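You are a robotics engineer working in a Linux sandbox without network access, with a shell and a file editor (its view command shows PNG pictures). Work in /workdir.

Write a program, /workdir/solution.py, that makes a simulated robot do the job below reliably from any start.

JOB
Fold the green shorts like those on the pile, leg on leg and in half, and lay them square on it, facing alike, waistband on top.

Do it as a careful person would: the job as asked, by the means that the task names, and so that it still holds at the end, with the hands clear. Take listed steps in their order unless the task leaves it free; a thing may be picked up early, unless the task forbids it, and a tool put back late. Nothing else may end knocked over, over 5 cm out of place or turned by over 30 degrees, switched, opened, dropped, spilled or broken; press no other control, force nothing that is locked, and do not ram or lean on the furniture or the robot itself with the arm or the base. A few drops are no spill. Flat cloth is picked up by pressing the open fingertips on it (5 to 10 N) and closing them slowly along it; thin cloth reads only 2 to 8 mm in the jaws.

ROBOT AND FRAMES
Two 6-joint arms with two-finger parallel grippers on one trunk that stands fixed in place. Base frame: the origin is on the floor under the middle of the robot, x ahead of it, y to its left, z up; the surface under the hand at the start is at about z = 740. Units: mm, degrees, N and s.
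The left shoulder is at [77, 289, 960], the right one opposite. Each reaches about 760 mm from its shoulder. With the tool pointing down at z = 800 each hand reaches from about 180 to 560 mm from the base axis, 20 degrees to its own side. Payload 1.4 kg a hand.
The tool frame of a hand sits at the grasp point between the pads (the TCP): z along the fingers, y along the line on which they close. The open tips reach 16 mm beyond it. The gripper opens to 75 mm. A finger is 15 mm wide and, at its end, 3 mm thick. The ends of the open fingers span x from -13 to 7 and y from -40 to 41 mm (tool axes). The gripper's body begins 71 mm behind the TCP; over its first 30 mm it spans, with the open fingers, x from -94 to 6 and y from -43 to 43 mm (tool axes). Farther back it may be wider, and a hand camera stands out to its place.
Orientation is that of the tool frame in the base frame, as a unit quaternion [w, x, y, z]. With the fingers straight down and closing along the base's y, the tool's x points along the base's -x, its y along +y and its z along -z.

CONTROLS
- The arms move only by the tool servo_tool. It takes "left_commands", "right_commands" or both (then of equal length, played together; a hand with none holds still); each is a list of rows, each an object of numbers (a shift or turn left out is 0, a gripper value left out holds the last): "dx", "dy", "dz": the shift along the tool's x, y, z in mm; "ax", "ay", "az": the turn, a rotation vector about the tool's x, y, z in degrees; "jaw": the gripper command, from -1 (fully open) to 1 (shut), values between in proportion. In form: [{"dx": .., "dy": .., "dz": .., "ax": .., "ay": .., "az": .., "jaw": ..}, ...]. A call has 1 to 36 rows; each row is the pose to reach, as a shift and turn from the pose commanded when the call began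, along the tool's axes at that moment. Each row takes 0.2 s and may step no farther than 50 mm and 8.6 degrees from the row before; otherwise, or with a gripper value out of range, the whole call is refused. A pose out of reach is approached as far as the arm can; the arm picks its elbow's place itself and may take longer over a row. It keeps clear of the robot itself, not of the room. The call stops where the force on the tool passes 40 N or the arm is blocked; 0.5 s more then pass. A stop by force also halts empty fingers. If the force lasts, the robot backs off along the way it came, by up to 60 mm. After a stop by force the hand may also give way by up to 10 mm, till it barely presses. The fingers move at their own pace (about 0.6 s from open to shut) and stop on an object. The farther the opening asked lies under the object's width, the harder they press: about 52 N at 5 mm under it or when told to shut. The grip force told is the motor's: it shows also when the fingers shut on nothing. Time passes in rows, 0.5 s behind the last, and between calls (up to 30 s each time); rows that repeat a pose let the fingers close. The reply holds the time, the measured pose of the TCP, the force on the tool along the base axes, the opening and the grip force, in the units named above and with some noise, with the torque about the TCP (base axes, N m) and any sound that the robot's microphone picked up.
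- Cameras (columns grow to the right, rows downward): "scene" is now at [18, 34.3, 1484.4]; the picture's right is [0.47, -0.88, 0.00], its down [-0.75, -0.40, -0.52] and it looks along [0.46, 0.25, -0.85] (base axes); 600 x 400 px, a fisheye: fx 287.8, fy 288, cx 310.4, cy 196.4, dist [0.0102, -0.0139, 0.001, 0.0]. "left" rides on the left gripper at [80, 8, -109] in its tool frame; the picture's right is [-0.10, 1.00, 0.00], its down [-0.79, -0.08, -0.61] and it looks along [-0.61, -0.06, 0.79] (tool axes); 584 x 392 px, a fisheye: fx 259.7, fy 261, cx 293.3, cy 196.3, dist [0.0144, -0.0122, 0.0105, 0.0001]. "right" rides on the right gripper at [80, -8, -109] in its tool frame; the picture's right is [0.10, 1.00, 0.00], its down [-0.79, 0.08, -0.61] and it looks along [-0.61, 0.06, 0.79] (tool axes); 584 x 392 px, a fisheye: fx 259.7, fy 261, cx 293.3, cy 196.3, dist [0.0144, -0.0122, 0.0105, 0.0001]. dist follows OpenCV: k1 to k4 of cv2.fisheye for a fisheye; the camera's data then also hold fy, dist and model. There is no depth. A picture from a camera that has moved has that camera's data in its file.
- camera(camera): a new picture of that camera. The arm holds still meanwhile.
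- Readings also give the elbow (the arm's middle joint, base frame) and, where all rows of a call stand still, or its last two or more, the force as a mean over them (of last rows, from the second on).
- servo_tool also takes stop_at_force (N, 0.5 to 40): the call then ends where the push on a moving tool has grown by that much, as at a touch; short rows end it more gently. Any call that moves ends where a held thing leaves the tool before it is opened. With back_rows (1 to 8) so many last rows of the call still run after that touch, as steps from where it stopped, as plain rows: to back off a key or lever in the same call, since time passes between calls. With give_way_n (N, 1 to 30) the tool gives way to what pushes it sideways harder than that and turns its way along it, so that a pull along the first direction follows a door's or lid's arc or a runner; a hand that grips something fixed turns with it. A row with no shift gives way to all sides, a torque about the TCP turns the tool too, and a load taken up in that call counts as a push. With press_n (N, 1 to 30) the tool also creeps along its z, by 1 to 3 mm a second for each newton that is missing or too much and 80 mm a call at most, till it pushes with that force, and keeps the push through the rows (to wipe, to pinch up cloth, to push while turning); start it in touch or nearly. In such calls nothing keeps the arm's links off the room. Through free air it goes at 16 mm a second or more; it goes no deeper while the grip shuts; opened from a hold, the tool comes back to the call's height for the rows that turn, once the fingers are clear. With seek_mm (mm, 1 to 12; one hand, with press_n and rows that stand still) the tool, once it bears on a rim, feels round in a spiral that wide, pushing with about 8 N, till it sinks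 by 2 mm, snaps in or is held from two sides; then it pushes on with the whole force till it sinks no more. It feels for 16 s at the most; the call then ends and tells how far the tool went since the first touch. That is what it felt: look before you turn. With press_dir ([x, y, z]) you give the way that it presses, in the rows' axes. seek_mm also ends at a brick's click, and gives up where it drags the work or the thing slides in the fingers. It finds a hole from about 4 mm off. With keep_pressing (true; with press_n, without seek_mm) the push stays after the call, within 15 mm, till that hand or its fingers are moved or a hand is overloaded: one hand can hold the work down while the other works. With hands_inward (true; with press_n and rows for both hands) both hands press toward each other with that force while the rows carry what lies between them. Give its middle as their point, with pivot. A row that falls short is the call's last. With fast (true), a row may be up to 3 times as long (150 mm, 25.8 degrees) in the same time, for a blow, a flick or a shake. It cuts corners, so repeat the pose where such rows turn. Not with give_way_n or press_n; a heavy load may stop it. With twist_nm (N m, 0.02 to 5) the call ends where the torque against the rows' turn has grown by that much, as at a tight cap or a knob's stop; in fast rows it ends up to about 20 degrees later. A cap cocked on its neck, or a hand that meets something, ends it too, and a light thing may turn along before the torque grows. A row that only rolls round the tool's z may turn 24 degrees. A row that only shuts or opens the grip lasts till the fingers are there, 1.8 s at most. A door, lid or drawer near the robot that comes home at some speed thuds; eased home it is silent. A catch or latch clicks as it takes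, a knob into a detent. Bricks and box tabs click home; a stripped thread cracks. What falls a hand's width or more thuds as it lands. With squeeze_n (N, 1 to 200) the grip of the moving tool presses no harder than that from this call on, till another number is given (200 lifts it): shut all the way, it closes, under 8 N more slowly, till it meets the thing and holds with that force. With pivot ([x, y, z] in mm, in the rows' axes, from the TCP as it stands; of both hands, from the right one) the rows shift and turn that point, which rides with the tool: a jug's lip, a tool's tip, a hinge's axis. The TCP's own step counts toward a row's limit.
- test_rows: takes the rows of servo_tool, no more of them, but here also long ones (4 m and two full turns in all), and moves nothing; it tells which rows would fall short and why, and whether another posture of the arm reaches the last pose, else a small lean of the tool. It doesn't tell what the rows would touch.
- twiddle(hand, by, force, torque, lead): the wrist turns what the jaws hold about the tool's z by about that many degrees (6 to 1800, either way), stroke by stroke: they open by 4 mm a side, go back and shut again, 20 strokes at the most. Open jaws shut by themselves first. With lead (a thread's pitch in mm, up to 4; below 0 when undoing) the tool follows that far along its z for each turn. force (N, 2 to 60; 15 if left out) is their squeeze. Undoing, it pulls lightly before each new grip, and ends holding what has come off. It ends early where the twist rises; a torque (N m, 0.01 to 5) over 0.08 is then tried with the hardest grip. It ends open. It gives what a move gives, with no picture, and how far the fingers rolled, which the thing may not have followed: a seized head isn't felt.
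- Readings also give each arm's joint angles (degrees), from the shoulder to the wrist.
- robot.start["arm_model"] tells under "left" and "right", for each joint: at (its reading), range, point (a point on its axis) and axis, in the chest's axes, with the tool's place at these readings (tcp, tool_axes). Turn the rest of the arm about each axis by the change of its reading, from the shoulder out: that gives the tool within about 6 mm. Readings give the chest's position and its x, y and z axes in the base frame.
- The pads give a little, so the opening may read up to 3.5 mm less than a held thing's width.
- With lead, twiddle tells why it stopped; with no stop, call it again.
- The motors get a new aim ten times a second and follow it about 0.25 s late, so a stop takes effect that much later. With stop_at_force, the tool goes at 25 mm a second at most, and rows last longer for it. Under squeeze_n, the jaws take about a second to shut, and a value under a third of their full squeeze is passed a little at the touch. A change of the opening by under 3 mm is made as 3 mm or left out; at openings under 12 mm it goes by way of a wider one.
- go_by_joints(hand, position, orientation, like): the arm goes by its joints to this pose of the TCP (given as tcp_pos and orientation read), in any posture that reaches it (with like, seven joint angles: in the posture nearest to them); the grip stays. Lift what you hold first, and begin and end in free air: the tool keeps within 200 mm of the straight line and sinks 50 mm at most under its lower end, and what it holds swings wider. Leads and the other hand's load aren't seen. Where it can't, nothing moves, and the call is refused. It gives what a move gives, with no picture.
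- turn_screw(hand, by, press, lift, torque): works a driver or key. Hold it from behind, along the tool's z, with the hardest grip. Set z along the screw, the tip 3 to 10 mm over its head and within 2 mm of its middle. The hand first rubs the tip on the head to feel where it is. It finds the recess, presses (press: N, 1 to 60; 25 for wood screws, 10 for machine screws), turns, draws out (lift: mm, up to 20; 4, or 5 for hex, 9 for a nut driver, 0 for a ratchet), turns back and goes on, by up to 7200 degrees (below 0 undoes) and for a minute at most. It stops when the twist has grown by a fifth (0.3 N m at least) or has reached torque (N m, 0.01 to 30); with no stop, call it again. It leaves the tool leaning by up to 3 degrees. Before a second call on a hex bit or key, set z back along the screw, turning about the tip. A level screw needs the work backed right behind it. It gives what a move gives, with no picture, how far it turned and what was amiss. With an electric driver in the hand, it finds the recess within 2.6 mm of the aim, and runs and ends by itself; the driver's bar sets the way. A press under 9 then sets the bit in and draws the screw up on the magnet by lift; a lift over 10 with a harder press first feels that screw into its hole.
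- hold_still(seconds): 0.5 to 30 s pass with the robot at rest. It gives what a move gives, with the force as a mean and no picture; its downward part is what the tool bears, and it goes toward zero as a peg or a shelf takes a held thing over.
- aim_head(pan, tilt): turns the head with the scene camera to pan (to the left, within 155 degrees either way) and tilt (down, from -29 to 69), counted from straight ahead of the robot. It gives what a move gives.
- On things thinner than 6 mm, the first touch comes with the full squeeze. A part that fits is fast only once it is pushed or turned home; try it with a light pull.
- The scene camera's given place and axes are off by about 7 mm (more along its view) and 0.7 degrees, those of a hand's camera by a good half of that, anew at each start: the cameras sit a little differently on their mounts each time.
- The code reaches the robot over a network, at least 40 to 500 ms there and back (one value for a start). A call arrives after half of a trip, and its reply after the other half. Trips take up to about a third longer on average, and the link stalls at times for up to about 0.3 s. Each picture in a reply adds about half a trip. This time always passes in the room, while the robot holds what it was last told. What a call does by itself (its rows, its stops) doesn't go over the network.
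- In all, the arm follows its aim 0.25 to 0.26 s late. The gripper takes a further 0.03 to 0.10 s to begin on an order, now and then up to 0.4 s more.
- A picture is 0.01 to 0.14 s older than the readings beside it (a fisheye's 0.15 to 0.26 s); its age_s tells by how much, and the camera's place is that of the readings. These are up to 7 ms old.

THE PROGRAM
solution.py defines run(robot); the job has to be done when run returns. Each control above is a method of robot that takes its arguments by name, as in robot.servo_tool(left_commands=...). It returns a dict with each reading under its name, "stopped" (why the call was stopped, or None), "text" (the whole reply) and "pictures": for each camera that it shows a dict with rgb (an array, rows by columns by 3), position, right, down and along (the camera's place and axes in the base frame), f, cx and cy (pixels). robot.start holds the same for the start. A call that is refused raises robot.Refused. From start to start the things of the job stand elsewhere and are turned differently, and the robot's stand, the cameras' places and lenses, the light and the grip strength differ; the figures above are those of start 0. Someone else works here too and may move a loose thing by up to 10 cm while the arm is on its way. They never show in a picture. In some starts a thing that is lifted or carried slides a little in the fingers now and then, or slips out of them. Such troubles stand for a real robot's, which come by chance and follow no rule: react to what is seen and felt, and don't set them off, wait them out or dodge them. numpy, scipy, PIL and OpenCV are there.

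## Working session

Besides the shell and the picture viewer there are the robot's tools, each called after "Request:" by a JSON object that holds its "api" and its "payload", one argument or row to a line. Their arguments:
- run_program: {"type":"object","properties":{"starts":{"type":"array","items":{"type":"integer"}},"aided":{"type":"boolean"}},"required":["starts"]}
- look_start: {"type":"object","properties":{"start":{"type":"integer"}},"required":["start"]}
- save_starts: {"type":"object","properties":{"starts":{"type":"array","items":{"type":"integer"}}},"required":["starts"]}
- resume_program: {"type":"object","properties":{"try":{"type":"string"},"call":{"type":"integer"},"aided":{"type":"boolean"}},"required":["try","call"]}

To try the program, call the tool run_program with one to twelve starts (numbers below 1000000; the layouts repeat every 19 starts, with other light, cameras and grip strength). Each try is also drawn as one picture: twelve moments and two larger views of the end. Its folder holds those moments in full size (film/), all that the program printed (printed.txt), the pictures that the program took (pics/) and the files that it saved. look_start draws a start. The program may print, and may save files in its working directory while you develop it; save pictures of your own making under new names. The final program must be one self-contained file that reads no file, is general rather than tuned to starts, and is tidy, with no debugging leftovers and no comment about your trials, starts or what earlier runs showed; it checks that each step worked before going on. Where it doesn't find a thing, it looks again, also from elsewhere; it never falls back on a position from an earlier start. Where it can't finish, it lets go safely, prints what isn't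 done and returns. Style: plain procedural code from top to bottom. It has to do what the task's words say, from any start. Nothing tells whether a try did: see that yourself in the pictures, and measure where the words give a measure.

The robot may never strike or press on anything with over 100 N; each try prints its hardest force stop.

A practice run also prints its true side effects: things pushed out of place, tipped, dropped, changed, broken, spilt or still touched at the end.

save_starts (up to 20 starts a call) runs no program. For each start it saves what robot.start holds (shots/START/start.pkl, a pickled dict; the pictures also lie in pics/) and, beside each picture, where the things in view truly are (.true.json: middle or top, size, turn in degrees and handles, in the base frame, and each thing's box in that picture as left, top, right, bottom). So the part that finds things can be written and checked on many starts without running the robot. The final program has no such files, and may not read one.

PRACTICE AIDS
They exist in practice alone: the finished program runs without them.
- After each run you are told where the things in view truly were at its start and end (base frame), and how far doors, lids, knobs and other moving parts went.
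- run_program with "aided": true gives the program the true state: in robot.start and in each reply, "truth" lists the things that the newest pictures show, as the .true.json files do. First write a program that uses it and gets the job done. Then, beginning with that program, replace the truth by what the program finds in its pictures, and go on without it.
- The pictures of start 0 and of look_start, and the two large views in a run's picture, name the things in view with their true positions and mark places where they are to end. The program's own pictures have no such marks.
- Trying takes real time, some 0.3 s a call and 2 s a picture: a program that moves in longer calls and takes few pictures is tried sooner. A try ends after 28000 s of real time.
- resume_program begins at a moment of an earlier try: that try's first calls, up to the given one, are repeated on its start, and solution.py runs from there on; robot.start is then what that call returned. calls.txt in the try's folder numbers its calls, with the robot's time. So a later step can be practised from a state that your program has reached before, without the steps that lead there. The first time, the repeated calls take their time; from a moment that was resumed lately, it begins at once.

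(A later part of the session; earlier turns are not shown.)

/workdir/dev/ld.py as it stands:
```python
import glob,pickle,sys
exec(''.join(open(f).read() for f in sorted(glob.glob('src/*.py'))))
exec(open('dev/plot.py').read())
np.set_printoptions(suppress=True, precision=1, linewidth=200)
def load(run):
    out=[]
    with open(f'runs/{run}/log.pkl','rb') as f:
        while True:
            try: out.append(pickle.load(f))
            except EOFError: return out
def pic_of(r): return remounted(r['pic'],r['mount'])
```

```bash
cd /workdir; grep -H "TEXT" runs/084*/log.txt | cut -c1-200; grep -H "hem_edges\|leg_on_leg_in" runs/084*/log.txt; python3 dev/fin.py 084 4
```

```text
runs/084_start1/log.txt: 101 servo t=192.7 [44s] L [452 317 745] [-89  18   2] F=[-2  0  1] M=-0.05 w=31.2 g=0 | R [442  99 761] [-76 -38   1] F=[0 0 0] M=0.01 w=28.5 g=0 stopped in row 8 (left hand):
runs/084_start10/log.txt:  72 servo t=106.8 [4s] R [253 -21 744] [10  0 -2] F=[-1  0  2] M=0.00 w=75.0 g=0  TEXT right hand out of reach, approached as far as the arm can: row 3 (row 3: the arm would 
runs/084_start10/log.txt:  77 servo t=112.8 [4s] R [254 -18 744] [10  0 -2] F=[ 0 -1  6] M=-0.15 w=75.0 g=0  TEXT right hand out of reach, approached as far as the arm can: row 3 (row 3: the arm would
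runs/084_start10/log.txt:  78 servo t=113.8 [4s] R [254 -18 744] [10  0 -2] F=[ 0 -1  5] M=-0.21 w=75.0 g=0  TEXT right hand out of reach, approached as far as the arm can: row 1 (row 1: the arm would
runs/084_start10/log.txt:  79 servo t=114.6 [4s] R [254 -18 744] [10  0 -2] F=[-1 -1  6] M=-0.16 w=75.0 g=0  TEXT right hand out of reach, approached as far as the arm can: row 1 (row 1: the arm would
runs/084_start10/log.txt:  80 servo t=115.6 [4s] R [254 -18 744] [10  0 -2] F=[-1  0  4] M=-0.14 w=75.0 g=0  TEXT right hand out of reach, approached as far as the arm can: row 1 (row 1: the arm would
runs/084_start10/log.txt:  81 servo t=116.5 [5s] R [254 -18 744] [10  0 -2] F=[-1  0  5] M=-0.18 w=75.0 g=0  TEXT right hand out of reach, approached as far as the arm can: row 1 (row 1: the arm would
runs/084_start10/log.txt:  82 servo t=117.4 [4s] R [254 -18 744] [10  0 -2] F=[ 0 -1  5] M=-0.13 w=75.0 g=0  TEXT right hand out of reach, approached as far as the arm can: row 1 (row 1: the arm would
runs/084_start10/log.txt:  83 servo t=118.3 [4s] R [253 -19 744] [10  0 -2] F=[-1  0  6] M=-0.14 w=75.0 g=0  TEXT right hand out of reach, approached as far as the arm can: row 1 (row 1: the arm would
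runs/084_start10/log.txt:  84 servo t=119.2 [4s] R [253 -19 744] [10  0 -2] F=[-1 -1  5] M=-0.11 w=75.0 g=0  TEXT right hand out of reach, approached as far as the arm can: row 1 (row 1: the arm would
runs/084_start10/log.txt:  85 servo t=120.1 [4s] R [253 -19 744] [10  0 -2] F=[0 0 5] M=-0.10 w=75.0 g=0  TEXT right hand out of reach, approached as far as the arm can: row 1 (row 1: the arm would me
runs/084_start10/log.txt:  86 servo t=121.0 [4s] R [253 -19 744] [10  0 -2] F=[ 0 -1  4] M=-0.14 w=75.0 g=0  TEXT right hand out of reach, approached as far as the arm can: row 1 (row 1: the arm would
runs/084_start10/log.txt:  87 servo t=121.9 [4s] R [253 -19 744] [10  0 -2] F=[0 0 4] M=-0.19 w=75.0 g=0  TEXT right hand out of reach, approached as far as the arm can: row 1 (row 1: the arm would me
runs/084_start10/log.txt:  88 servo t=122.8 [5s] R [253 -19 744] [10  0 -2] F=[0 0 4] M=-0.11 w=75.0 g=0  TEXT right hand out of reach, approached as far as the arm can: row 1 (row 1: the arm would me
runs/084_start10/log.txt:  89 servo t=123.7 [3s] R [253 -19 744] [10  0 -2] F=[ 0 -1  5] M=-0.13 w=75.0 g=0  TEXT right hand out of reach, approached as far as the arm can: row 1 (row 1: the arm would
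runs/084_start10/log.txt:  90 servo t=124.7 [4s] R [253 -19 744] [10  0 -2] F=[ 0 -1  4] M=-0.12 w=75.0 g=0  TEXT right hand out of reach, approached as far as the arm can: row 1 (row 1: the arm would
runs/084_start10/log.txt:  91 servo t=125.6 [4s] R [253 -19 744] [10  0 -2] F=[0 0 4] M=-0.13 w=75.0 g=0  TEXT right hand out of reach, approached as far as the arm can: row 1 (row 1: the arm would me
runs/084_start10/log.txt:  92 servo t=126.5 [4s] R [253 -19 744] [10  0 -2] F=[0 0 4] M=-0.13 w=75.0 g=0  TEXT right hand out of reach, approached as far as the arm can: row 1 (row 1: the arm would me
runs/084_start10/log.txt:  93 servo t=127.4 [4s] R [253 -19 744] [10  0 -2] F=[-1  0  5] M=-0.12 w=75.0 g=0  TEXT right hand out of reach, approached as far as the arm can: row 1 (row 1: the arm would
runs/084_start10/log.txt:  94 servo t=128.3 [4s] R [253 -19 744] [10  0 -2] F=[ 0 -1  4] M=-0.11 w=75.0 g=0  TEXT right hand out of reach, approached as far as the arm can: row 1 (row 1: the arm would
runs/084_start10/log.txt:  95 servo t=129.2 [4s] R [253 -19 744] [10  0 -2] F=[0 0 4] M=-0.14 w=75.0 g=0  TEXT right hand out of reach, approached as far as the arm can: row 1 (row 1: the arm would me
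runs/084_start10/log.txt:  96 servo t=130.2 [5s] R [253 -19 744] [10  0 -2] F=[0 0 4] M=-0.13 w=75.0 g=0  TEXT right hand out of reach, approached as far as the arm can: row 1 (row 1: the arm would me
runs/084_start10/log.txt:  97 servo t=131.1 [4s] R [253 -19 744] [10  0 -2] F=[0 0 5] M=-0.11 w=75.0 g=0  TEXT right hand out of reach, approached as far as the arm can: row 1 (row 1: the arm would me
runs/084_start10/log.txt:  98 servo t=132.0 [4s] R [253 -19 744] [10  0 -2] F=[0 0 5] M=-0.15 w=75.0 g=0  TEXT right hand out of reach, approached as far as the arm can: row 1 (row 1: the arm would me
runs/084_start10/log.txt:  99 servo t=132.9 [4s] R [253 -19 744] [10  0 -2] F=[0 1 5] M=-0.16 w=75.0 g=0  TEXT right hand out of reach, approached as far as the arm can: row 1 (row 1: the arm would me
runs/084_start10/log.txt: 100 servo t=133.9 [4s] R [253 -19 744] [10  0 -2] F=[ 0 -1  4] M=-0.14 w=75.0 g=0  TEXT right hand out of reach, approached as far as the arm can: row 1 (row 1: the arm would
runs/084_start10/log.txt: 101 servo t=134.8 [4s] R [253 -19 744] [10  0 -2] F=[-1  0  4] M=-0.17 w=75.0 g=0  TEXT right hand out of reach, approached as far as the arm can: row 1 (row 1: the arm would
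runs/084_start10/log.txt: 102 servo t=135.7 [4s] R [253 -19 744] [10  0 -2] F=[ 0 -1  4] M=-0.14 w=75.0 g=0  TEXT right hand out of reach, approached as far as the arm can: row 1 (row 1: the arm would
runs/084_start10/log.txt: 103 servo t=136.6 [4s] R [253 -19 744] [10  0 -2] F=[0 0 4] M=-0.13 w=75.0 g=0  TEXT right hand out of reach, approached as far as the arm can: row 1 (row 1: the arm would me
runs/084_start10/log.txt: 104 servo t=137.5 [5s] R [253 -19 744] [10  0 -2] F=[0 0 4] M=-0.09 w=75.0 g=0  TEXT right hand out of reach, approached as far as the arm can: row 1 (row 1: the arm would me
runs/084_start10/log.txt: 105 servo t=138.4 [4s] R [253 -19 744] [10  0 -2] F=[ 0 -1  4] M=-0.14 w=75.0 g=0  TEXT right hand out of reach, approached as far as the arm can: row 1 (row 1: the arm would
runs/084_start10/log.txt: 106 servo t=139.4 [4s] R [253 -19 744] [10  0 -2] F=[-1  0  5] M=-0.10 w=75.0 g=0  TEXT right hand out of reach, approached as far as the arm can: row 1 (row 1: the arm would
runs/084_start10/log.txt: 107 servo t=140.3 [4s] R [253 -19 744] [10  0 -2] F=[0 0 4] M=-0.12 w=75.0 g=0  TEXT right hand out of reach, approached as far as the arm can: row 1 (row 1: the arm would me
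runs/084_start10/log.txt: 108 servo t=141.2 [4s] R [253 -19 744] [10  0 -2] F=[0 1 3] M=-0.13 w=75.0 g=0  TEXT right hand out of reach, approached as far as the arm can: row 1 (row 1: the arm would me
runs/084_start10/log.txt: 109 servo t=142.1 [4s] R [253 -19 744] [10  0 -2] F=[0 0 5] M=-0.12 w=75.0 g=0  TEXT right hand out of reach, approached as far as the arm can: row 1 (row 1: the arm would me
runs/084_start10/log.txt: 110 servo t=142.9 [4s] R [253 -19 744] [10  0 -2] F=[-1  0  5] M=-0.13 w=75.0 g=0  TEXT right hand out of reach, approached as far as the arm can: row 1 (row 1: the arm would
runs/084_start10/log.txt: 111 servo t=143.9 [4s] R [253 -19 744] [10  0 -2] F=[0 0 4] M=-0.11 w=75.0 g=0  TEXT right hand out of reach, approached as far as the arm can: row 1 (row 1: the arm would me
runs/084_start10/log.txt: 112 servo t=144.8 [5s] R [253 -19 744] [10  0 -2] F=[0 1 4] M=-0.13 w=75.0 g=0  TEXT right hand out of reach, approached as far as the arm can: row 1 (row 1: the arm would me
runs/084_start10/log.txt: 113 servo t=145.7 [4s] R [253 -19 744] [10  0 -2] F=[0 0 5] M=-0.10 w=75.0 g=0  TEXT right hand out of reach, approached as far as the arm can: row 1 (row 1: the arm would me
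runs/084_start10/log.txt: 114 servo t=146.6 [4s] R [253 -19 744] [10  0 -2] F=[0 0 4] M=-0.15 w=75.0 g=0  TEXT right hand out of reach, approached as far as the arm can: row 1 (row 1: the arm would me
runs/084_start10/log.txt: 115 servo t=147.6 [4s] R [253 -19 744] [10  0 -2] F=[0 0 5] M=-0.08 w=75.0 g=0  TEXT right hand out of reach, approached as far as the arm can: row 1 (row 1: the arm would me
runs/084_start10/log.txt: 116 servo t=148.5 [4s] R [253 -19 744] [10  0 -2] F=[0 0 4] M=-0.14 w=75.0 g=0  TEXT right hand out of reach, approached as far as the arm can: row 1 (row 1: the arm would me
runs/084_start10/log.txt: 117 servo t=149.4 [4s] R [253 -19 744] [10  0 -2] F=[-2  0  4] M=-0.12 w=75.0 g=0  TEXT right hand out of reach, approached as far as the arm can: row 1 (row 1: the arm would
runs/084_start10/log.txt: 118 servo t=150.3 [4s] R [253 -19 744] [10  0 -2] F=[0 1 5] M=-0.12 w=75.0 g=0  TEXT right hand out of reach, approached as far as the arm can: row 1 (row 1: the arm would me
runs/084_start10/log.txt: 119 servo t=151.2 [4s] R [253 -19 744] [10  0 -2] F=[0 1 4] M=-0.10 w=75.0 g=0  TEXT right hand out of reach, approached as far as the arm can: row 1 (row 1: the arm would me
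runs/084_start10/log.txt: 120 servo t=152.2 [4s] R [253 -19 744] [10  0 -2] F=[0 0 4] M=-0.11 w=75.0 g=0  TEXT right hand out of reach, approached as far as the arm can: row 1 (row 1: the arm would me
runs/084_start10/log.txt: 121 servo t=153.1 [5s] R [253 -18 744] [10  0 -2] F=[0 0 5] M=-0.11 w=75.0 g=0  TEXT right hand out of reach, approached as far as the arm can: row 1 (row 1: the arm would me
runs/084_start10/log.txt: 122 servo t=154.0 [4s] R [253 -18 744] [10  0 -2] F=[-1 -1  4] M=-0.11 w=75.0 g=0  TEXT right hand out of reach, approached as far as the arm can: row 1 (row 1: the arm would
runs/084_start10/log.txt: 123 servo t=154.9 [5s] R [253 -18 744] [10  0 -2] F=[ 0 -1  5] M=-0.14 w=75.0 g=0  TEXT right hand out of reach, approached as far as the arm can: row 1 (row 1: the arm would
runs/084_start10/log.txt: 124 servo t=155.8 [5s] R [253 -18 744] [10  0 -2] F=[0 0 4] M=-0.11 w=75.0 g=0  TEXT right hand out of reach, approached as far as the arm can: row 1 (row 1: the arm would me
runs/084_start10/log.txt: 125 servo t=156.7 [7s] R [253 -18 744] [10  0 -2] F=[0 0 4] M=-0.11 w=75.0 g=0  TEXT right hand out of reach, approached as far as the arm can: row 1 (row 1: the arm would me
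runs/084_start10/log.txt: 126 servo t=157.7 [6s] R [253 -18 744] [10  0 -2] F=[0 0 4] M=-0.16 w=75.0 g=0  TEXT right hand out of reach, approached as far as the arm can: row 1 (row 1: the arm would me
runs/084_start10/log.txt: 127 servo t=158.6 [5s] R [253 -18 744] [10  0 -2] F=[1 0 4] M=-0.12 w=75.0 g=0  TEXT right hand out of reach, approached as far as the arm can: row 1 (row 1: the arm would me
runs/084_start10/log.txt: 128 servo t=159.5 [5s] R [253 -18 744] [10  0 -2] F=[0 0 4] M=-0.10 w=75.0 g=0  TEXT right hand out of reach, approached as far as the arm can: row 1 (row 1: the arm would me
runs/084_start10/log.txt: 129 servo t=160.4 [5s] R [253 -18 744] [10  0 -2] F=[-1  1  4] M=-0.12 w=75.0 g=0  TEXT right hand out of reach, approached as far as the arm can: row 1 (row 1: the arm would
runs/084_start10/log.txt: 130 servo t=161.4 [6s] R [253 -18 744] [10  0 -2] F=[1 0 5] M=-0.08 w=75.0 g=0  TEXT right hand out of reach, approached as far as the arm can: row 1 (row 1: the arm would me
runs/084_start10/log.txt: 131 servo t=162.3 [4s] R [253 -18 744] [10  0 -2] F=[-1  0  4] M=-0.15 w=75.0 g=0  TEXT right hand out of reach, approached as far as the arm can: row 1 (row 1: the arm would
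runs/084_start10/log.txt: 132 servo t=163.2 [4s] R [253 -18 744] [10  0 -2] F=[-1  0  3] M=-0.16 w=75.0 g=0  TEXT right hand out of reach, approached as far as the arm can: row 1 (row 1: the arm would
runs/084_start10/log.txt: 133 servo t=164.3 [5s] R [253 -18 744] [10  0 -2] F=[0 0 5] M=-0.13 w=75.0 g=0  TEXT right hand out of reach, approached as far as the arm can: row 1 (row 1: the arm would me
runs/084_start10/log.txt: 134 servo t=165.2 [4s] R [253 -18 744] [10  0 -2] F=[0 0 5] M=-0.11 w=75.0 g=0  TEXT right hand out of reach, approached as far as the arm can: row 1 (row 1: the arm would me
runs/084_start10/log.txt: 135 servo t=166.2 [3s] R [253 -18 744] [10  0 -2] F=[0 0 4] M=-0.12 w=75.0 g=0  TEXT right hand out of reach, approached as far as the arm can: row 1 (row 1: the arm would me
runs/084_start10/log.txt: 136 servo t=167.1 [3s] R [253 -18 744] [10  0 -2] F=[0 0 4] M=-0.12 w=75.0 g=0  TEXT right hand out of reach, approached as far as the arm can: row 1 (row 1: the arm would me
runs/084_start10/log.txt: 137 servo t=168.0 [3s] R [253 -18 744] [10  0 -2] F=[0 0 5] M=-0.13 w=75.0 g=0  TEXT right hand out of reach, approached as far as the arm can: row 1 (row 1: the arm would me
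runs/084_start10/log.txt: 138 servo t=168.9 [4s] R [253 -18 744] [10  0 -2] F=[-1  0  5] M=-0.11 w=75.0 g=0  TEXT right hand out of reach, approached as far as the arm can: row 1 (row 1: the arm would
runs/084_start10/log.txt: 139 servo t=169.8 [6s] R [253 -18 744] [10  0 -2] F=[0 1 5] M=-0.15 w=75.0 g=0  TEXT right hand out of reach, approached as far as the arm can: row 1 (row 1: the arm would me
runs/084_start10/log.txt: 140 servo t=170.7 [5s] R [253 -18 744] [10  0 -2] F=[0 0 5] M=-0.12 w=75.0 g=0  TEXT right hand out of reach, approached as far as the arm can: row 1 (row 1: the arm would me
runs/084_start10/log.txt: 141 servo t=171.6 [4s] R [253 -18 744] [10  0 -2] F=[0 0 4] M=-0.14 w=75.0 g=0  TEXT right hand out of reach, approached as far as the arm can: row 1 (row 1: the arm would me
runs/084_start10/log.txt: 142 servo t=172.5 [4s] R [253 -18 744] [10  0 -2] F=[0 0 3] M=-0.11 w=75.0 g=0  TEXT right hand out of reach, approached as far as the arm can: row 1 (row 1: the arm would me
runs/084_start10/log.txt: 143 servo t=173.4 [6s] R [253 -18 744] [10  0 -2] F=[0 0 4] M=-0.10 w=75.0 g=0  TEXT right hand out of reach, approached as far as the arm can: row 1 (row 1: the arm would me
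runs/084_start10/log.txt: 144 servo t=174.3 [6s] R [253 -18 744] [10  0 -2] F=[-1  1  4] M=-0.12 w=75.0 g=0  TEXT right hand out of reach, approached as far as the arm can: row 1 (row 1: the arm would
runs/084_start10/log.txt: 145 servo t=175.2 [7s] R [253 -18 744] [10  0 -2] F=[0 1 5] M=-0.12 w=75.0 g=0  TEXT right hand out of reach, approached as far as the arm can: row 1 (row 1: the arm would me
runs/084_start10/log.txt: 146 servo t=176.3 [7s] R [253 -18 744] [10  0 -2] F=[-1  0  4] M=-0.15 w=75.0 g=0  TEXT right hand out of reach, approached as far as the arm can: row 1 (row 1: the arm would
runs/084_start10/log.txt: 147 servo t=177.2 [6s] R [253 -18 744] [10  0 -2] F=[-1  0  4] M=-0.13 w=75.0 g=0  TEXT right hand out of reach, approached as far as the arm can: row 1 (row 1: the arm would
runs/084_start10/log.txt: 148 servo t=178.1 [5s] R [253 -18 744] [10  0 -2] F=[0 0 4] M=-0.15 w=75.0 g=0  TEXT right hand out of reach, approached as far as the arm can: row 1 (row 1: the arm would me
runs/084_start10/log.txt: 149 servo t=179.0 [6s] R [253 -18 744] [10  0 -2] F=[0 0 4] M=-0.16 w=75.0 g=0  TEXT right hand out of reach, approached as far as the arm can: row 1 (row 1: the arm would me
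< truncated lines 77-959 >
...would me
runs/084_start10/log.txt:1033 servo t=987.5 [5s] R [253 -19 743] [10  0 -2] F=[-1  0  4] M=-0.13 w=75.0 g=0  TEXT right hand out of reach, approached as far as the arm can: row 1 (row 1: the arm would
runs/084_start10/log.txt:1034 servo t=988.4 [5s] R [253 -19 743] [10  0 -2] F=[1 0 4] M=-0.14 w=75.0 g=0  TEXT right hand out of reach, approached as far as the arm can: row 1 (row 1: the arm would me
runs/084_start10/log.txt:1035 servo t=989.2 [4s] R [253 -19 743] [10  0 -2] F=[0 0 2] M=-0.08 w=75.0 g=0  TEXT right hand out of reach, approached as far as the arm can: row 1 (row 1: the arm would me
runs/084_start10/log.txt:1036 servo t=990.2 [4s] R [253 -19 743] [10  0 -2] F=[0 1 4] M=-0.14 w=75.0 g=0  TEXT right hand out of reach, approached as far as the arm can: row 1 (row 1: the arm would me
runs/084_start10/log.txt:1037 servo t=991.1 [4s] R [253 -19 743] [10  0 -2] F=[0 0 3] M=-0.09 w=75.0 g=0  TEXT right hand out of reach, approached as far as the arm can: row 1 (row 1: the arm would me
runs/084_start10/log.txt:1038 servo t=992.0 [4s] R [253 -19 743] [10  0 -2] F=[-1  0  5] M=-0.12 w=75.0 g=0  TEXT right hand out of reach, approached as far as the arm can: row 1 (row 1: the arm would
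runs/084_start10/log.txt:1039 servo t=992.9 [3s] R [253 -19 743] [10  0 -2] F=[0 0 4] M=-0.11 w=75.0 g=0  TEXT right hand out of reach, approached as far as the arm can: row 1 (row 1: the arm would me
runs/084_start10/log.txt:1040 servo t=993.8 [3s] R [253 -19 743] [10  0 -2] F=[0 0 5] M=-0.16 w=75.0 g=0  TEXT right hand out of reach, approached as far as the arm can: row 1 (row 1: the arm would me
runs/084_start10/log.txt:1041 servo t=994.7 [3s] R [253 -19 743] [10  0 -2] F=[0 0 4] M=-0.10 w=75.0 g=0  TEXT right hand out of reach, approached as far as the arm can: row 1 (row 1: the arm would me
runs/084_start10/log.txt:1042 servo t=995.6 [3s] R [253 -19 743] [10  0 -2] F=[1 0 4] M=-0.12 w=75.0 g=0  TEXT right hand out of reach, approached as far as the arm can: row 1 (row 1: the arm would me
runs/084_start10/log.txt:1043 servo t=996.5 [3s] R [253 -19 743] [10  0 -2] F=[0 1 3] M=-0.12 w=75.0 g=0  TEXT right hand out of reach, approached as far as the arm can: row 1 (row 1: the arm would me
runs/084_start10/log.txt:1044 servo t=997.4 [3s] R [253 -19 743] [10  0 -2] F=[0 0 5] M=-0.10 w=75.0 g=0  TEXT right hand out of reach, approached as far as the arm can: row 1 (row 1: the arm would me
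runs/084_start10/log.txt:1045 servo t=998.4 [3s] R [253 -19 743] [10  0 -2] F=[1 1 4] M=-0.11 w=75.0 g=0  TEXT right hand out of reach, approached as far as the arm can: row 1 (row 1: the arm would me
runs/084_start10/log.txt:1046 servo t=999.3 [3s] R [253 -19 743] [10  0 -2] F=[0 0 4] M=-0.12 w=75.0 g=0  TEXT right hand out of reach, approached as far as the arm can: row 1 (row 1: the arm would me
runs/084_start10/log.txt:1047 servo t=1000.2 [3s] R [253 -19 743] [10  0 -2] F=[1 1 4] M=-0.14 w=75.0 g=0  TEXT right hand out of reach, approached as far as the arm can: row 1 (row 1: the arm would m
runs/084_start10/log.txt:1048 servo t=1001.1 [3s] R [253 -19 743] [10  0 -2] F=[0 0 4] M=-0.12 w=75.0 g=0  TEXT right hand out of reach, approached as far as the arm can: row 1 (row 1: the arm would m
runs/084_start10/log.txt:1049 servo t=1002.0 [3s] R [253 -19 743] [10  0 -2] F=[ 0 -1  4] M=-0.12 w=75.0 g=0  TEXT right hand out of reach, approached as far as the arm can: row 1 (row 1: the arm woul
runs/084_start10/log.txt:1050 servo t=1002.9 [3s] R [253 -19 743] [10  0 -2] F=[-1 -1  4] M=-0.10 w=75.0 g=0  TEXT right hand out of reach, approached as far as the arm can: row 1 (row 1: the arm woul
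runs/084_start10/log.txt:1051 servo t=1003.9 [4s] R [253 -19 743] [10  0 -2] F=[ 0 -1  4] M=-0.12 w=75.0 g=0  TEXT right hand out of reach, approached as far as the arm can: row 1 (row 1: the arm woul
runs/084_start10/log.txt:1052 servo t=1004.8 [3s] R [253 -19 743] [10  0 -2] F=[0 0 4] M=-0.10 w=75.0 g=0  TEXT right hand out of reach, approached as far as the arm can: row 1 (row 1: the arm would m
runs/084_start10/log.txt:1053 servo t=1005.7 [3s] R [253 -19 743] [10  0 -2] F=[0 0 4] M=-0.08 w=75.0 g=0  TEXT right hand out of reach, approached as far as the arm can: row 1 (row 1: the arm would m
runs/084_start10/log.txt:1054 servo t=1006.6 [4s] R [253 -19 743] [10  0 -2] F=[0 0 5] M=-0.10 w=75.0 g=0  TEXT right hand out of reach, approached as far as the arm can: row 1 (row 1: the arm would m
runs/084_start6/log.txt:  72 servo t=156.8 [6s] L [329 294 744] [0 1 0] F=[0 0 2] M=-0.00 w=16.0 g=0 stopped in row 6 (left hand): the force on the tool passed its limit at 40 N (the readings are from
runs/084_start6/log.txt:  73 servo t=158.3 [7s] L [325 294 809] [0 0 0] F=[-1  0  0] M=0.03 w=16.0 g=0  TEXT stops so far: 1, the hardest at 40 N
runs/084_start6/log.txt:  74 servo t=162.4 [4s] L [ 91 589 999] [75  1  0] F=[ 0 -2 -1] M=-0.01 w=75.0 g=0  TEXT stops so far: 1, the hardest at 40 N
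runs/084_start6/log.txt:  77 servo t=168.7 [6s] L [436 306 857] [-89  18   0] F=[-1  0  0] M=-0.02 w=75.0 g=0  TEXT stops so far: 1, the hardest at 40 N
runs/084_start6/log.txt:  78 servo t=170.3 [2s] L [444 306 833] [-89  18   1] F=[0 1 1] M=-0.00 w=69.9 g=0  TEXT stops so far: 1, the hardest at 40 N
runs/084_start6/log.txt:  80 servo t=176.9 [7s] R [437  67 857] [-77 -30   1] F=[-2 -2  0] M=-0.04 w=74.7 g=0  TEXT stops so far: 1, the hardest at 40 N
runs/084_start6/log.txt:  81 servo t=178.0 [2s] R [437  69 828] [-76 -30   1] F=[ 0 -1  2] M=0.04 w=69.5 g=0  TEXT stops so far: 1, the hardest at 40 N
runs/084_start6/log.txt:  83 servo t=180.1 [2s] L [442 311 778] [-89  18   1] F=[0 1 1] M=-0.01 w=69.9 g=0 | R [430  78 771] [-77 -30   0] F=[-4 -2  1] M=-0.02 w=69.5 g=0  TEXT stops so far: 1, the ha
runs/084_start6/log.txt:  84 servo t=182.2 [13s] L [431 310 742] [-89  18  -1] F=[-2  0  8] M=-0.21 w=69.9 g=0 | R [434  76 745] [-77 -29   1] F=[-4 -3 11] M=-0.28 w=69.3 g=0  TEXT stops so far: 1, th
runs/084_start6/log.txt:  85 servo t=183.3 [10s] L [431 309 743] [-88  18   0] F=[ 1  1 11] M=0.32 w=69.9 g=0 | R [433  80 745] [-76 -31   2] F=[ 1 -1 14] M=0.05 w=69.5 g=0  TEXT stops so far: 1, the 
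runs/084_start6/log.txt:  86 servo t=184.4 [7s] L [430 310 742] [-88  17   0] F=[-2  0  9] M=0.11 w=69.9 g=0 | R [434  80 746] [-77 -31   2] F=[ 0 -1 12] M=0.09 w=69.5 g=0  TEXT stops so far: 1, the h
runs/084_start6/log.txt:  87 servo t=185.8 [9s] L [431 310 770] [-89  18  -1] F=[ 0  0 -1] M=-0.06 w=69.9 g=0 | R [433  79 771] [-77 -31   2] F=[ 2  1 -1] M=-0.03 w=69.5 g=0  TEXT stops so far: 1, the
runs/084_start6/log.txt:  88 servo t=187.1 [2s] L [445 311 773] [-89  18   1] F=[-1  1  1] M=0.04 w=69.9 g=0 | R [423  80 763] [-78 -30   1] F=[ 0 -1  0] M=0.04 w=69.5 g=0  TEXT stops so far: 1, the h
runs/084_start6/log.txt:  89 servo t=189.2 [11s] L [437 308 742] [-89  18  -1] F=[-1  0  9] M=0.09 w=70.1 g=1 | R [424  78 746] [-78 -29   1] F=[-4 -2 11] M=-0.07 w=69.5 g=0  TEXT stops so far: 1, the
runs/084_start6/log.txt:  90 servo t=190.7 [11s] L [438 309 770] [-89  18   0] F=[ 0  1 -2] M=-0.04 w=69.9 g=0 | R [425  79 772] [-78 -31   2] F=[2 2 0] M=-0.01 w=69.5 g=0  TEXT stops so far: 1, the h
runs/084_start6/log.txt:  91 servo t=192.2 [2s] L [445 311 770] [-89  18   1] F=[0 0 1] M=0.03 w=69.9 g=0 | R [432  84 776] [-77 -31   3] F=[1 0 1] M=0.02 w=69.5 g=0  TEXT stops so far: 1, the hardest
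runs/084_start6/log.txt:  92 servo t=194.4 [14s] L [438 309 742] [-88  17  -1] F=[-2  0  9] M=-0.02 w=69.9 g=0 | R [429  78 745] [-78 -29   1] F=[-3 -4 14] M=-0.02 w=69.5 g=0  TEXT stops so far: 1, th
runs/084_start6/log.txt:  93 servo t=199.4 [56s] L [447 310 744] [-89  18   1] F=[0 0 1] M=-0.03 w=25.1 g=4 | R [431  87 752] [-77 -32   2] F=[-1  0  0] M=-0.02 w=25.6 g=0 stopped in row 9 (left hand)
runs/084_start6/log.txt:  94 servo t=201.2 [14s] L [446 308 742] [-89  18   1] F=[-2  0 10] M=-0.03 w=23.4 g=2 | R [430  84 746] [-78 -30   1] F=[ 1 -1 13] M=0.14 w=24.7 g=0  TEXT stops so far: 1, the
runs/084_start6/log.txt:  95 servo t=202.9 [14s] L [446 308 742] [-89  18   1] F=[-1  0  9] M=-0.08 w=8.9 g=40 | R [430  85 746] [-78 -31   1] F=[-1  0 12] M=0.08 w=5.1 g=45  TEXT stops so far: 1, the
runs/084_start6/log.txt:  96 servo t=204.5 [13s] L [447 308 744] [-89  18   1] F=[2 1 2] M=0.03 w=8.7 g=38 | R [431  88 750] [-77 -32   2] F=[ 0 -1  4] M=0.06 w=5.1 g=45  TEXT stops so far: 1, the har
runs/084_start6/log.txt:  97 servo t=209.4 [39s] L [ 560  148 1033] [-73  11  32] F=[ 0 -1 -2] M=0.11 w=8.2 g=35 | R [ 635  -70 1027] [-71   6  42] F=[-4  0 -3] M=0.02 w=4.4 g=41  TEXT stops so far: 1
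runs/084_start6/log.txt:  98 servo t=215.1 [73s] L [267  52 772] [-72  20  11] F=[0 0 1] M=-0.05 w=8.2 g=35 | R [ 337 -168  776] [-72  -2  11] F=[0 0 0] M=-0.11 w=4.4 g=40  TEXT stops so far: 1, the h
runs/084_start6/log.txt:  99 servo t=216.4 [19s] L [265  55 770] [-72  19  11] F=[ 0 -1  0] M=-0.04 w=36.1 g=0  TEXT stops so far: 1, the hardest at 40 N
runs/084_start6/log.txt: 100 servo t=218.0 [19s] L [235  64 851] [-72  17   9] F=[ 0  0 -2] M=0.05 w=36.1 g=0  TEXT stops so far: 1, the hardest at 40 N
runs/084_start6/log.txt: 101 servo t=223.7 [57s] L [  86  590 1001] [75  1  1] F=[ 0 -1 -1] M=-0.05 w=75.0 g=0  TEXT stops so far: 1, the hardest at 40 N
runs/084_start6/log.txt: 103 servo t=228.3 [35s] R [ 576 -247  836] [-6  9 23] F=[-6  0 -2] M=0.00 w=4.2 g=40  TEXT stops so far: 1, the hardest at 40 N
runs/084_start6/log.txt: 105 servo t=231.8 [26s] R [ 620 -392  835] [-29  18  23] F=[0 1 0] M=0.01 w=4.2 g=40  TEXT stops so far: 1, the hardest at 40 N
runs/084_start6/log.txt: 107 servo t=235.2 [30s] R [ 581 -520  832] [-48  15  24] F=[ 1  0 -2] M=-0.05 w=4.2 g=40  TEXT stops so far: 1, the hardest at 40 N
runs/084_start6/log.txt: 109 servo t=238.2 [27s] R [ 509 -570  828] [-70   0  24] F=[ 3 -2 -1] M=-0.05 w=4.2 g=39  TEXT stops so far: 1, the hardest at 40 N
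runs/084_start6/log.txt: 111 servo t=240.8 [22s] R [ 444 -581  835] [-86   0  25] F=[ 3 -2 -1] M=0.03 w=4.2 g=39  TEXT stops so far: 1, the hardest at 40 N
runs/084_start6/log.txt: 113 servo t=243.2 [21s] R [ 383 -598  830] [-96   0  25] F=[ 2  1 -2] M=-0.05 w=4.2 g=40  TEXT stops so far: 1, the hardest at 40 N
runs/084_start6/log.txt: 115 servo t=245.2 [16s] R [ 357 -618  823] [-100    0   25] F=[ 2  1 -2] M=0.03 w=4.2 g=39  TEXT stops so far: 1, the hardest at 40 N
runs/084_start6/log.txt: 117 servo t=247.2 [19s] R [ 331 -636  816] [-101    1   26] F=[1 2 1] M=-0.00 w=4.2 g=39  TEXT stops so far: 1, the hardest at 40 N
runs/084_start6/log.txt: 119 servo t=249.2 [18s] R [ 313 -653  797] [-100    0   26] F=[1 4 0] M=-0.05 w=4.2 g=39  TEXT stops so far: 1, the hardest at 40 N
runs/084_start6/log.txt: 121 servo t=251.2 [15s] R [ 276 -675  798] [-103    1   27] F=[1 2 0] M=-0.03 w=4.2 g=39  TEXT stops so far: 1, the hardest at 40 N
runs/084_start6/log.txt: 123 servo t=253.2 [16s] R [ 238 -686  795] [-107    0   27] F=[2 2 1] M=-0.03 w=4.2 g=39  TEXT stops so far: 1, the hardest at 40 N
runs/084_start6/log.txt: 125 servo t=255.3 [18s] R [ 234 -689  800] [-107    1   14] F=[1 4 0] M=-0.13 w=4.2 g=39  TEXT stops so far: 1, the hardest at 40 N
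runs/084_start6/log.txt: 126 servo t=256.5 [12s] R [ 231 -690  799] [-107    2   13] F=[0 2 1] M=-0.05 w=36.3 g=0  TEXT stops so far: 1, the hardest at 40 N
runs/084_start6/log.txt: 127 servo t=258.2 [14s] R [ 211 -677  874] [-108    0   12] F=[ 0 -1  0] M=-0.03 w=36.3 g=0  TEXT stops so far: 1, the hardest at 40 N
runs/084_start6/log.txt: 128 servo t=260.2 [3s] R [  90 -587 1007] [-75   1   0] F=[ 0  1 -2] M=-0.01 w=75.0 g=0  TEXT stops so far: 1, the hardest at 40 N
runs/084_start6/log.txt: 130 servo t=264.5 [4s] R [ 531 -528  865] [-19  16  -2] F=[-4  3  0] M=0.02 w=16.3 g=0  TEXT stops so far: 1, the hardest at 40 N
runs/084_start6/log.txt: 131 servo t=273.0 [73s] R [ 368 -467  778] [-20   1  -1] F=[ 1  1 10] M=0.07 w=15.2 g=0  TEXT stops so far: 1, the hardest at 40 N
runs/084_start6/log.txt: 132 servo t=276.9 [31s] R [ 310 -446  828] [-19   0  -1] F=[ 0  0 -2] M=0.01 w=15.6 g=0  TEXT stops so far: 1, the hardest at 40 N
runs/084_start6/log.txt: 133 servo t=280.1 [5s] R [ 289 -500  856] [-109    2    0] F=[ 2  0 -1] M=-0.00 w=15.6 g=0  TEXT stops so far: 1, the hardest at 40 N
runs/084_start6/log.txt: 134 servo t=288.2 [49s] R [ 228 -653  776] [-110    1   -1] F=[ 1 -1  7] M=-0.07 w=15.6 g=0  TEXT stops so far: 1, the hardest at 40 N
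runs/084_start6/log.txt: 135 servo t=289.7 [11s] R [ 233 -653  829] [-109    1    0] F=[-1  2  0] M=0.01 w=15.6 g=0  TEXT stops so far: 1, the hardest at 40 N
runs/084_start6/log.txt: 136 servo t=291.7 [2s] R [  85 -585 1009] [-75   1  -1] F=[0 0 0] M=0.00 w=75.0 g=0  TEXT stops so far: 1, the hardest at 40 N
runs/084_start1/log.txt:      hem_edges [-53.9, -65.1]
runs/084_start1/log.txt:      hem_edges [-49.8, -62.9]
runs/084_start1/log.txt:      leg_on_leg_in {'frame': [[688.5, 329.4, 0.0], 6.5], 'length': 475.8, 'width': 291.8}
runs/084_start1/log.txt:      leg_on_leg_in {'frame': [[700.3, 334.4, 0.0], 0.5], 'length': 466.6, 'width': 303.8}
runs/084_start1/log.txt:      leg_on_leg_in {'frame': [[698.2, 337.1, 0.0], 1.0], 'length': 467.9, 'width': 302.9}
runs/084_start10/log.txt:      hem_edges [-68.8, -57.5]
runs/084_start10/log.txt:      hem_edges [-28.1, -61.5]
runs/084_start10/log.txt:      hem_edges [-68.8, -52.2]
runs/084_start10/log.txt:      hem_edges [-35.2, -48.2]
runs/084_start6/log.txt:      hem_edges [-64.3, -54.6]
runs/084_start6/log.txt:      hem_edges [-64.4, -57.4]
runs/084_start6/log.txt:      leg_on_leg_in {'frame': [[682.5, 328.0, 0.0], 6.0], 'length': 476.5, 'width': 307.1}
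runs/084_start6/log.txt:      leg_on_leg_in {'frame': [[694.4, 334.3, 0.0], 0.0], 'length': 472.0, 'width': 322.1}
runs/084_start6/log.txt:      leg_on_leg_in {'frame': [[689.7, 337.8, 0.0], 1.0], 'length': 469.3, 'width': 317.4}
runs/084_start9/log.txt:      hem_edges [-69.9, -55.7]
runs/084_start9/log.txt:      hem_edges [-67.6, -56.4]
runs/084_start9/log.txt:      leg_on_leg_in {'frame': [[686.4, 320.2, 0.0], 5.5], 'length': 484.1, 'width': 300.1}
runs/084_start9/log.txt:      leg_on_leg_in {'frame': [[696.9, 326.6, 0.0], 0.0], 'length': 471.9, 'width': 319.0}
runs/084_start9/log.txt:      leg_on_leg_in {'frame': [[693.4, 332.1, 0.0], 1.5], 'length': 474.7, 'width': 312.8}
084_start1 mid (-29,13) hems (25,-157) (20,-155) waist (113,-58) (125,-35) (134,125) fold (-141,150) (-165,-114) L 300 W 307 seen a -162..131 c -155..157 top 805.0
084_start10 mid (346,616) hems (201,975) (47,371) waist (523,370) (619,741) (578,556) fold (201,975) (47,371) L 572 W 606 seen a 45..588 c 376..960 top 757.0
084_start6 mid (-17,-14) hems (56,-172) (32,-183) waist (116,-105) (140,-51) (142,83) fold (-163,-159) (56,-172) L 310 W 310 seen a -166..150 c -159..129 top 798.0
084_start9 mid (5,-4) hems (32,-188) (15,-163) waist (161,-71) (147,-58) (174,118) fold (-85,140) (-146,-133) L 320 W 328 seen a -139..170 c -149..147 top 799.0
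```

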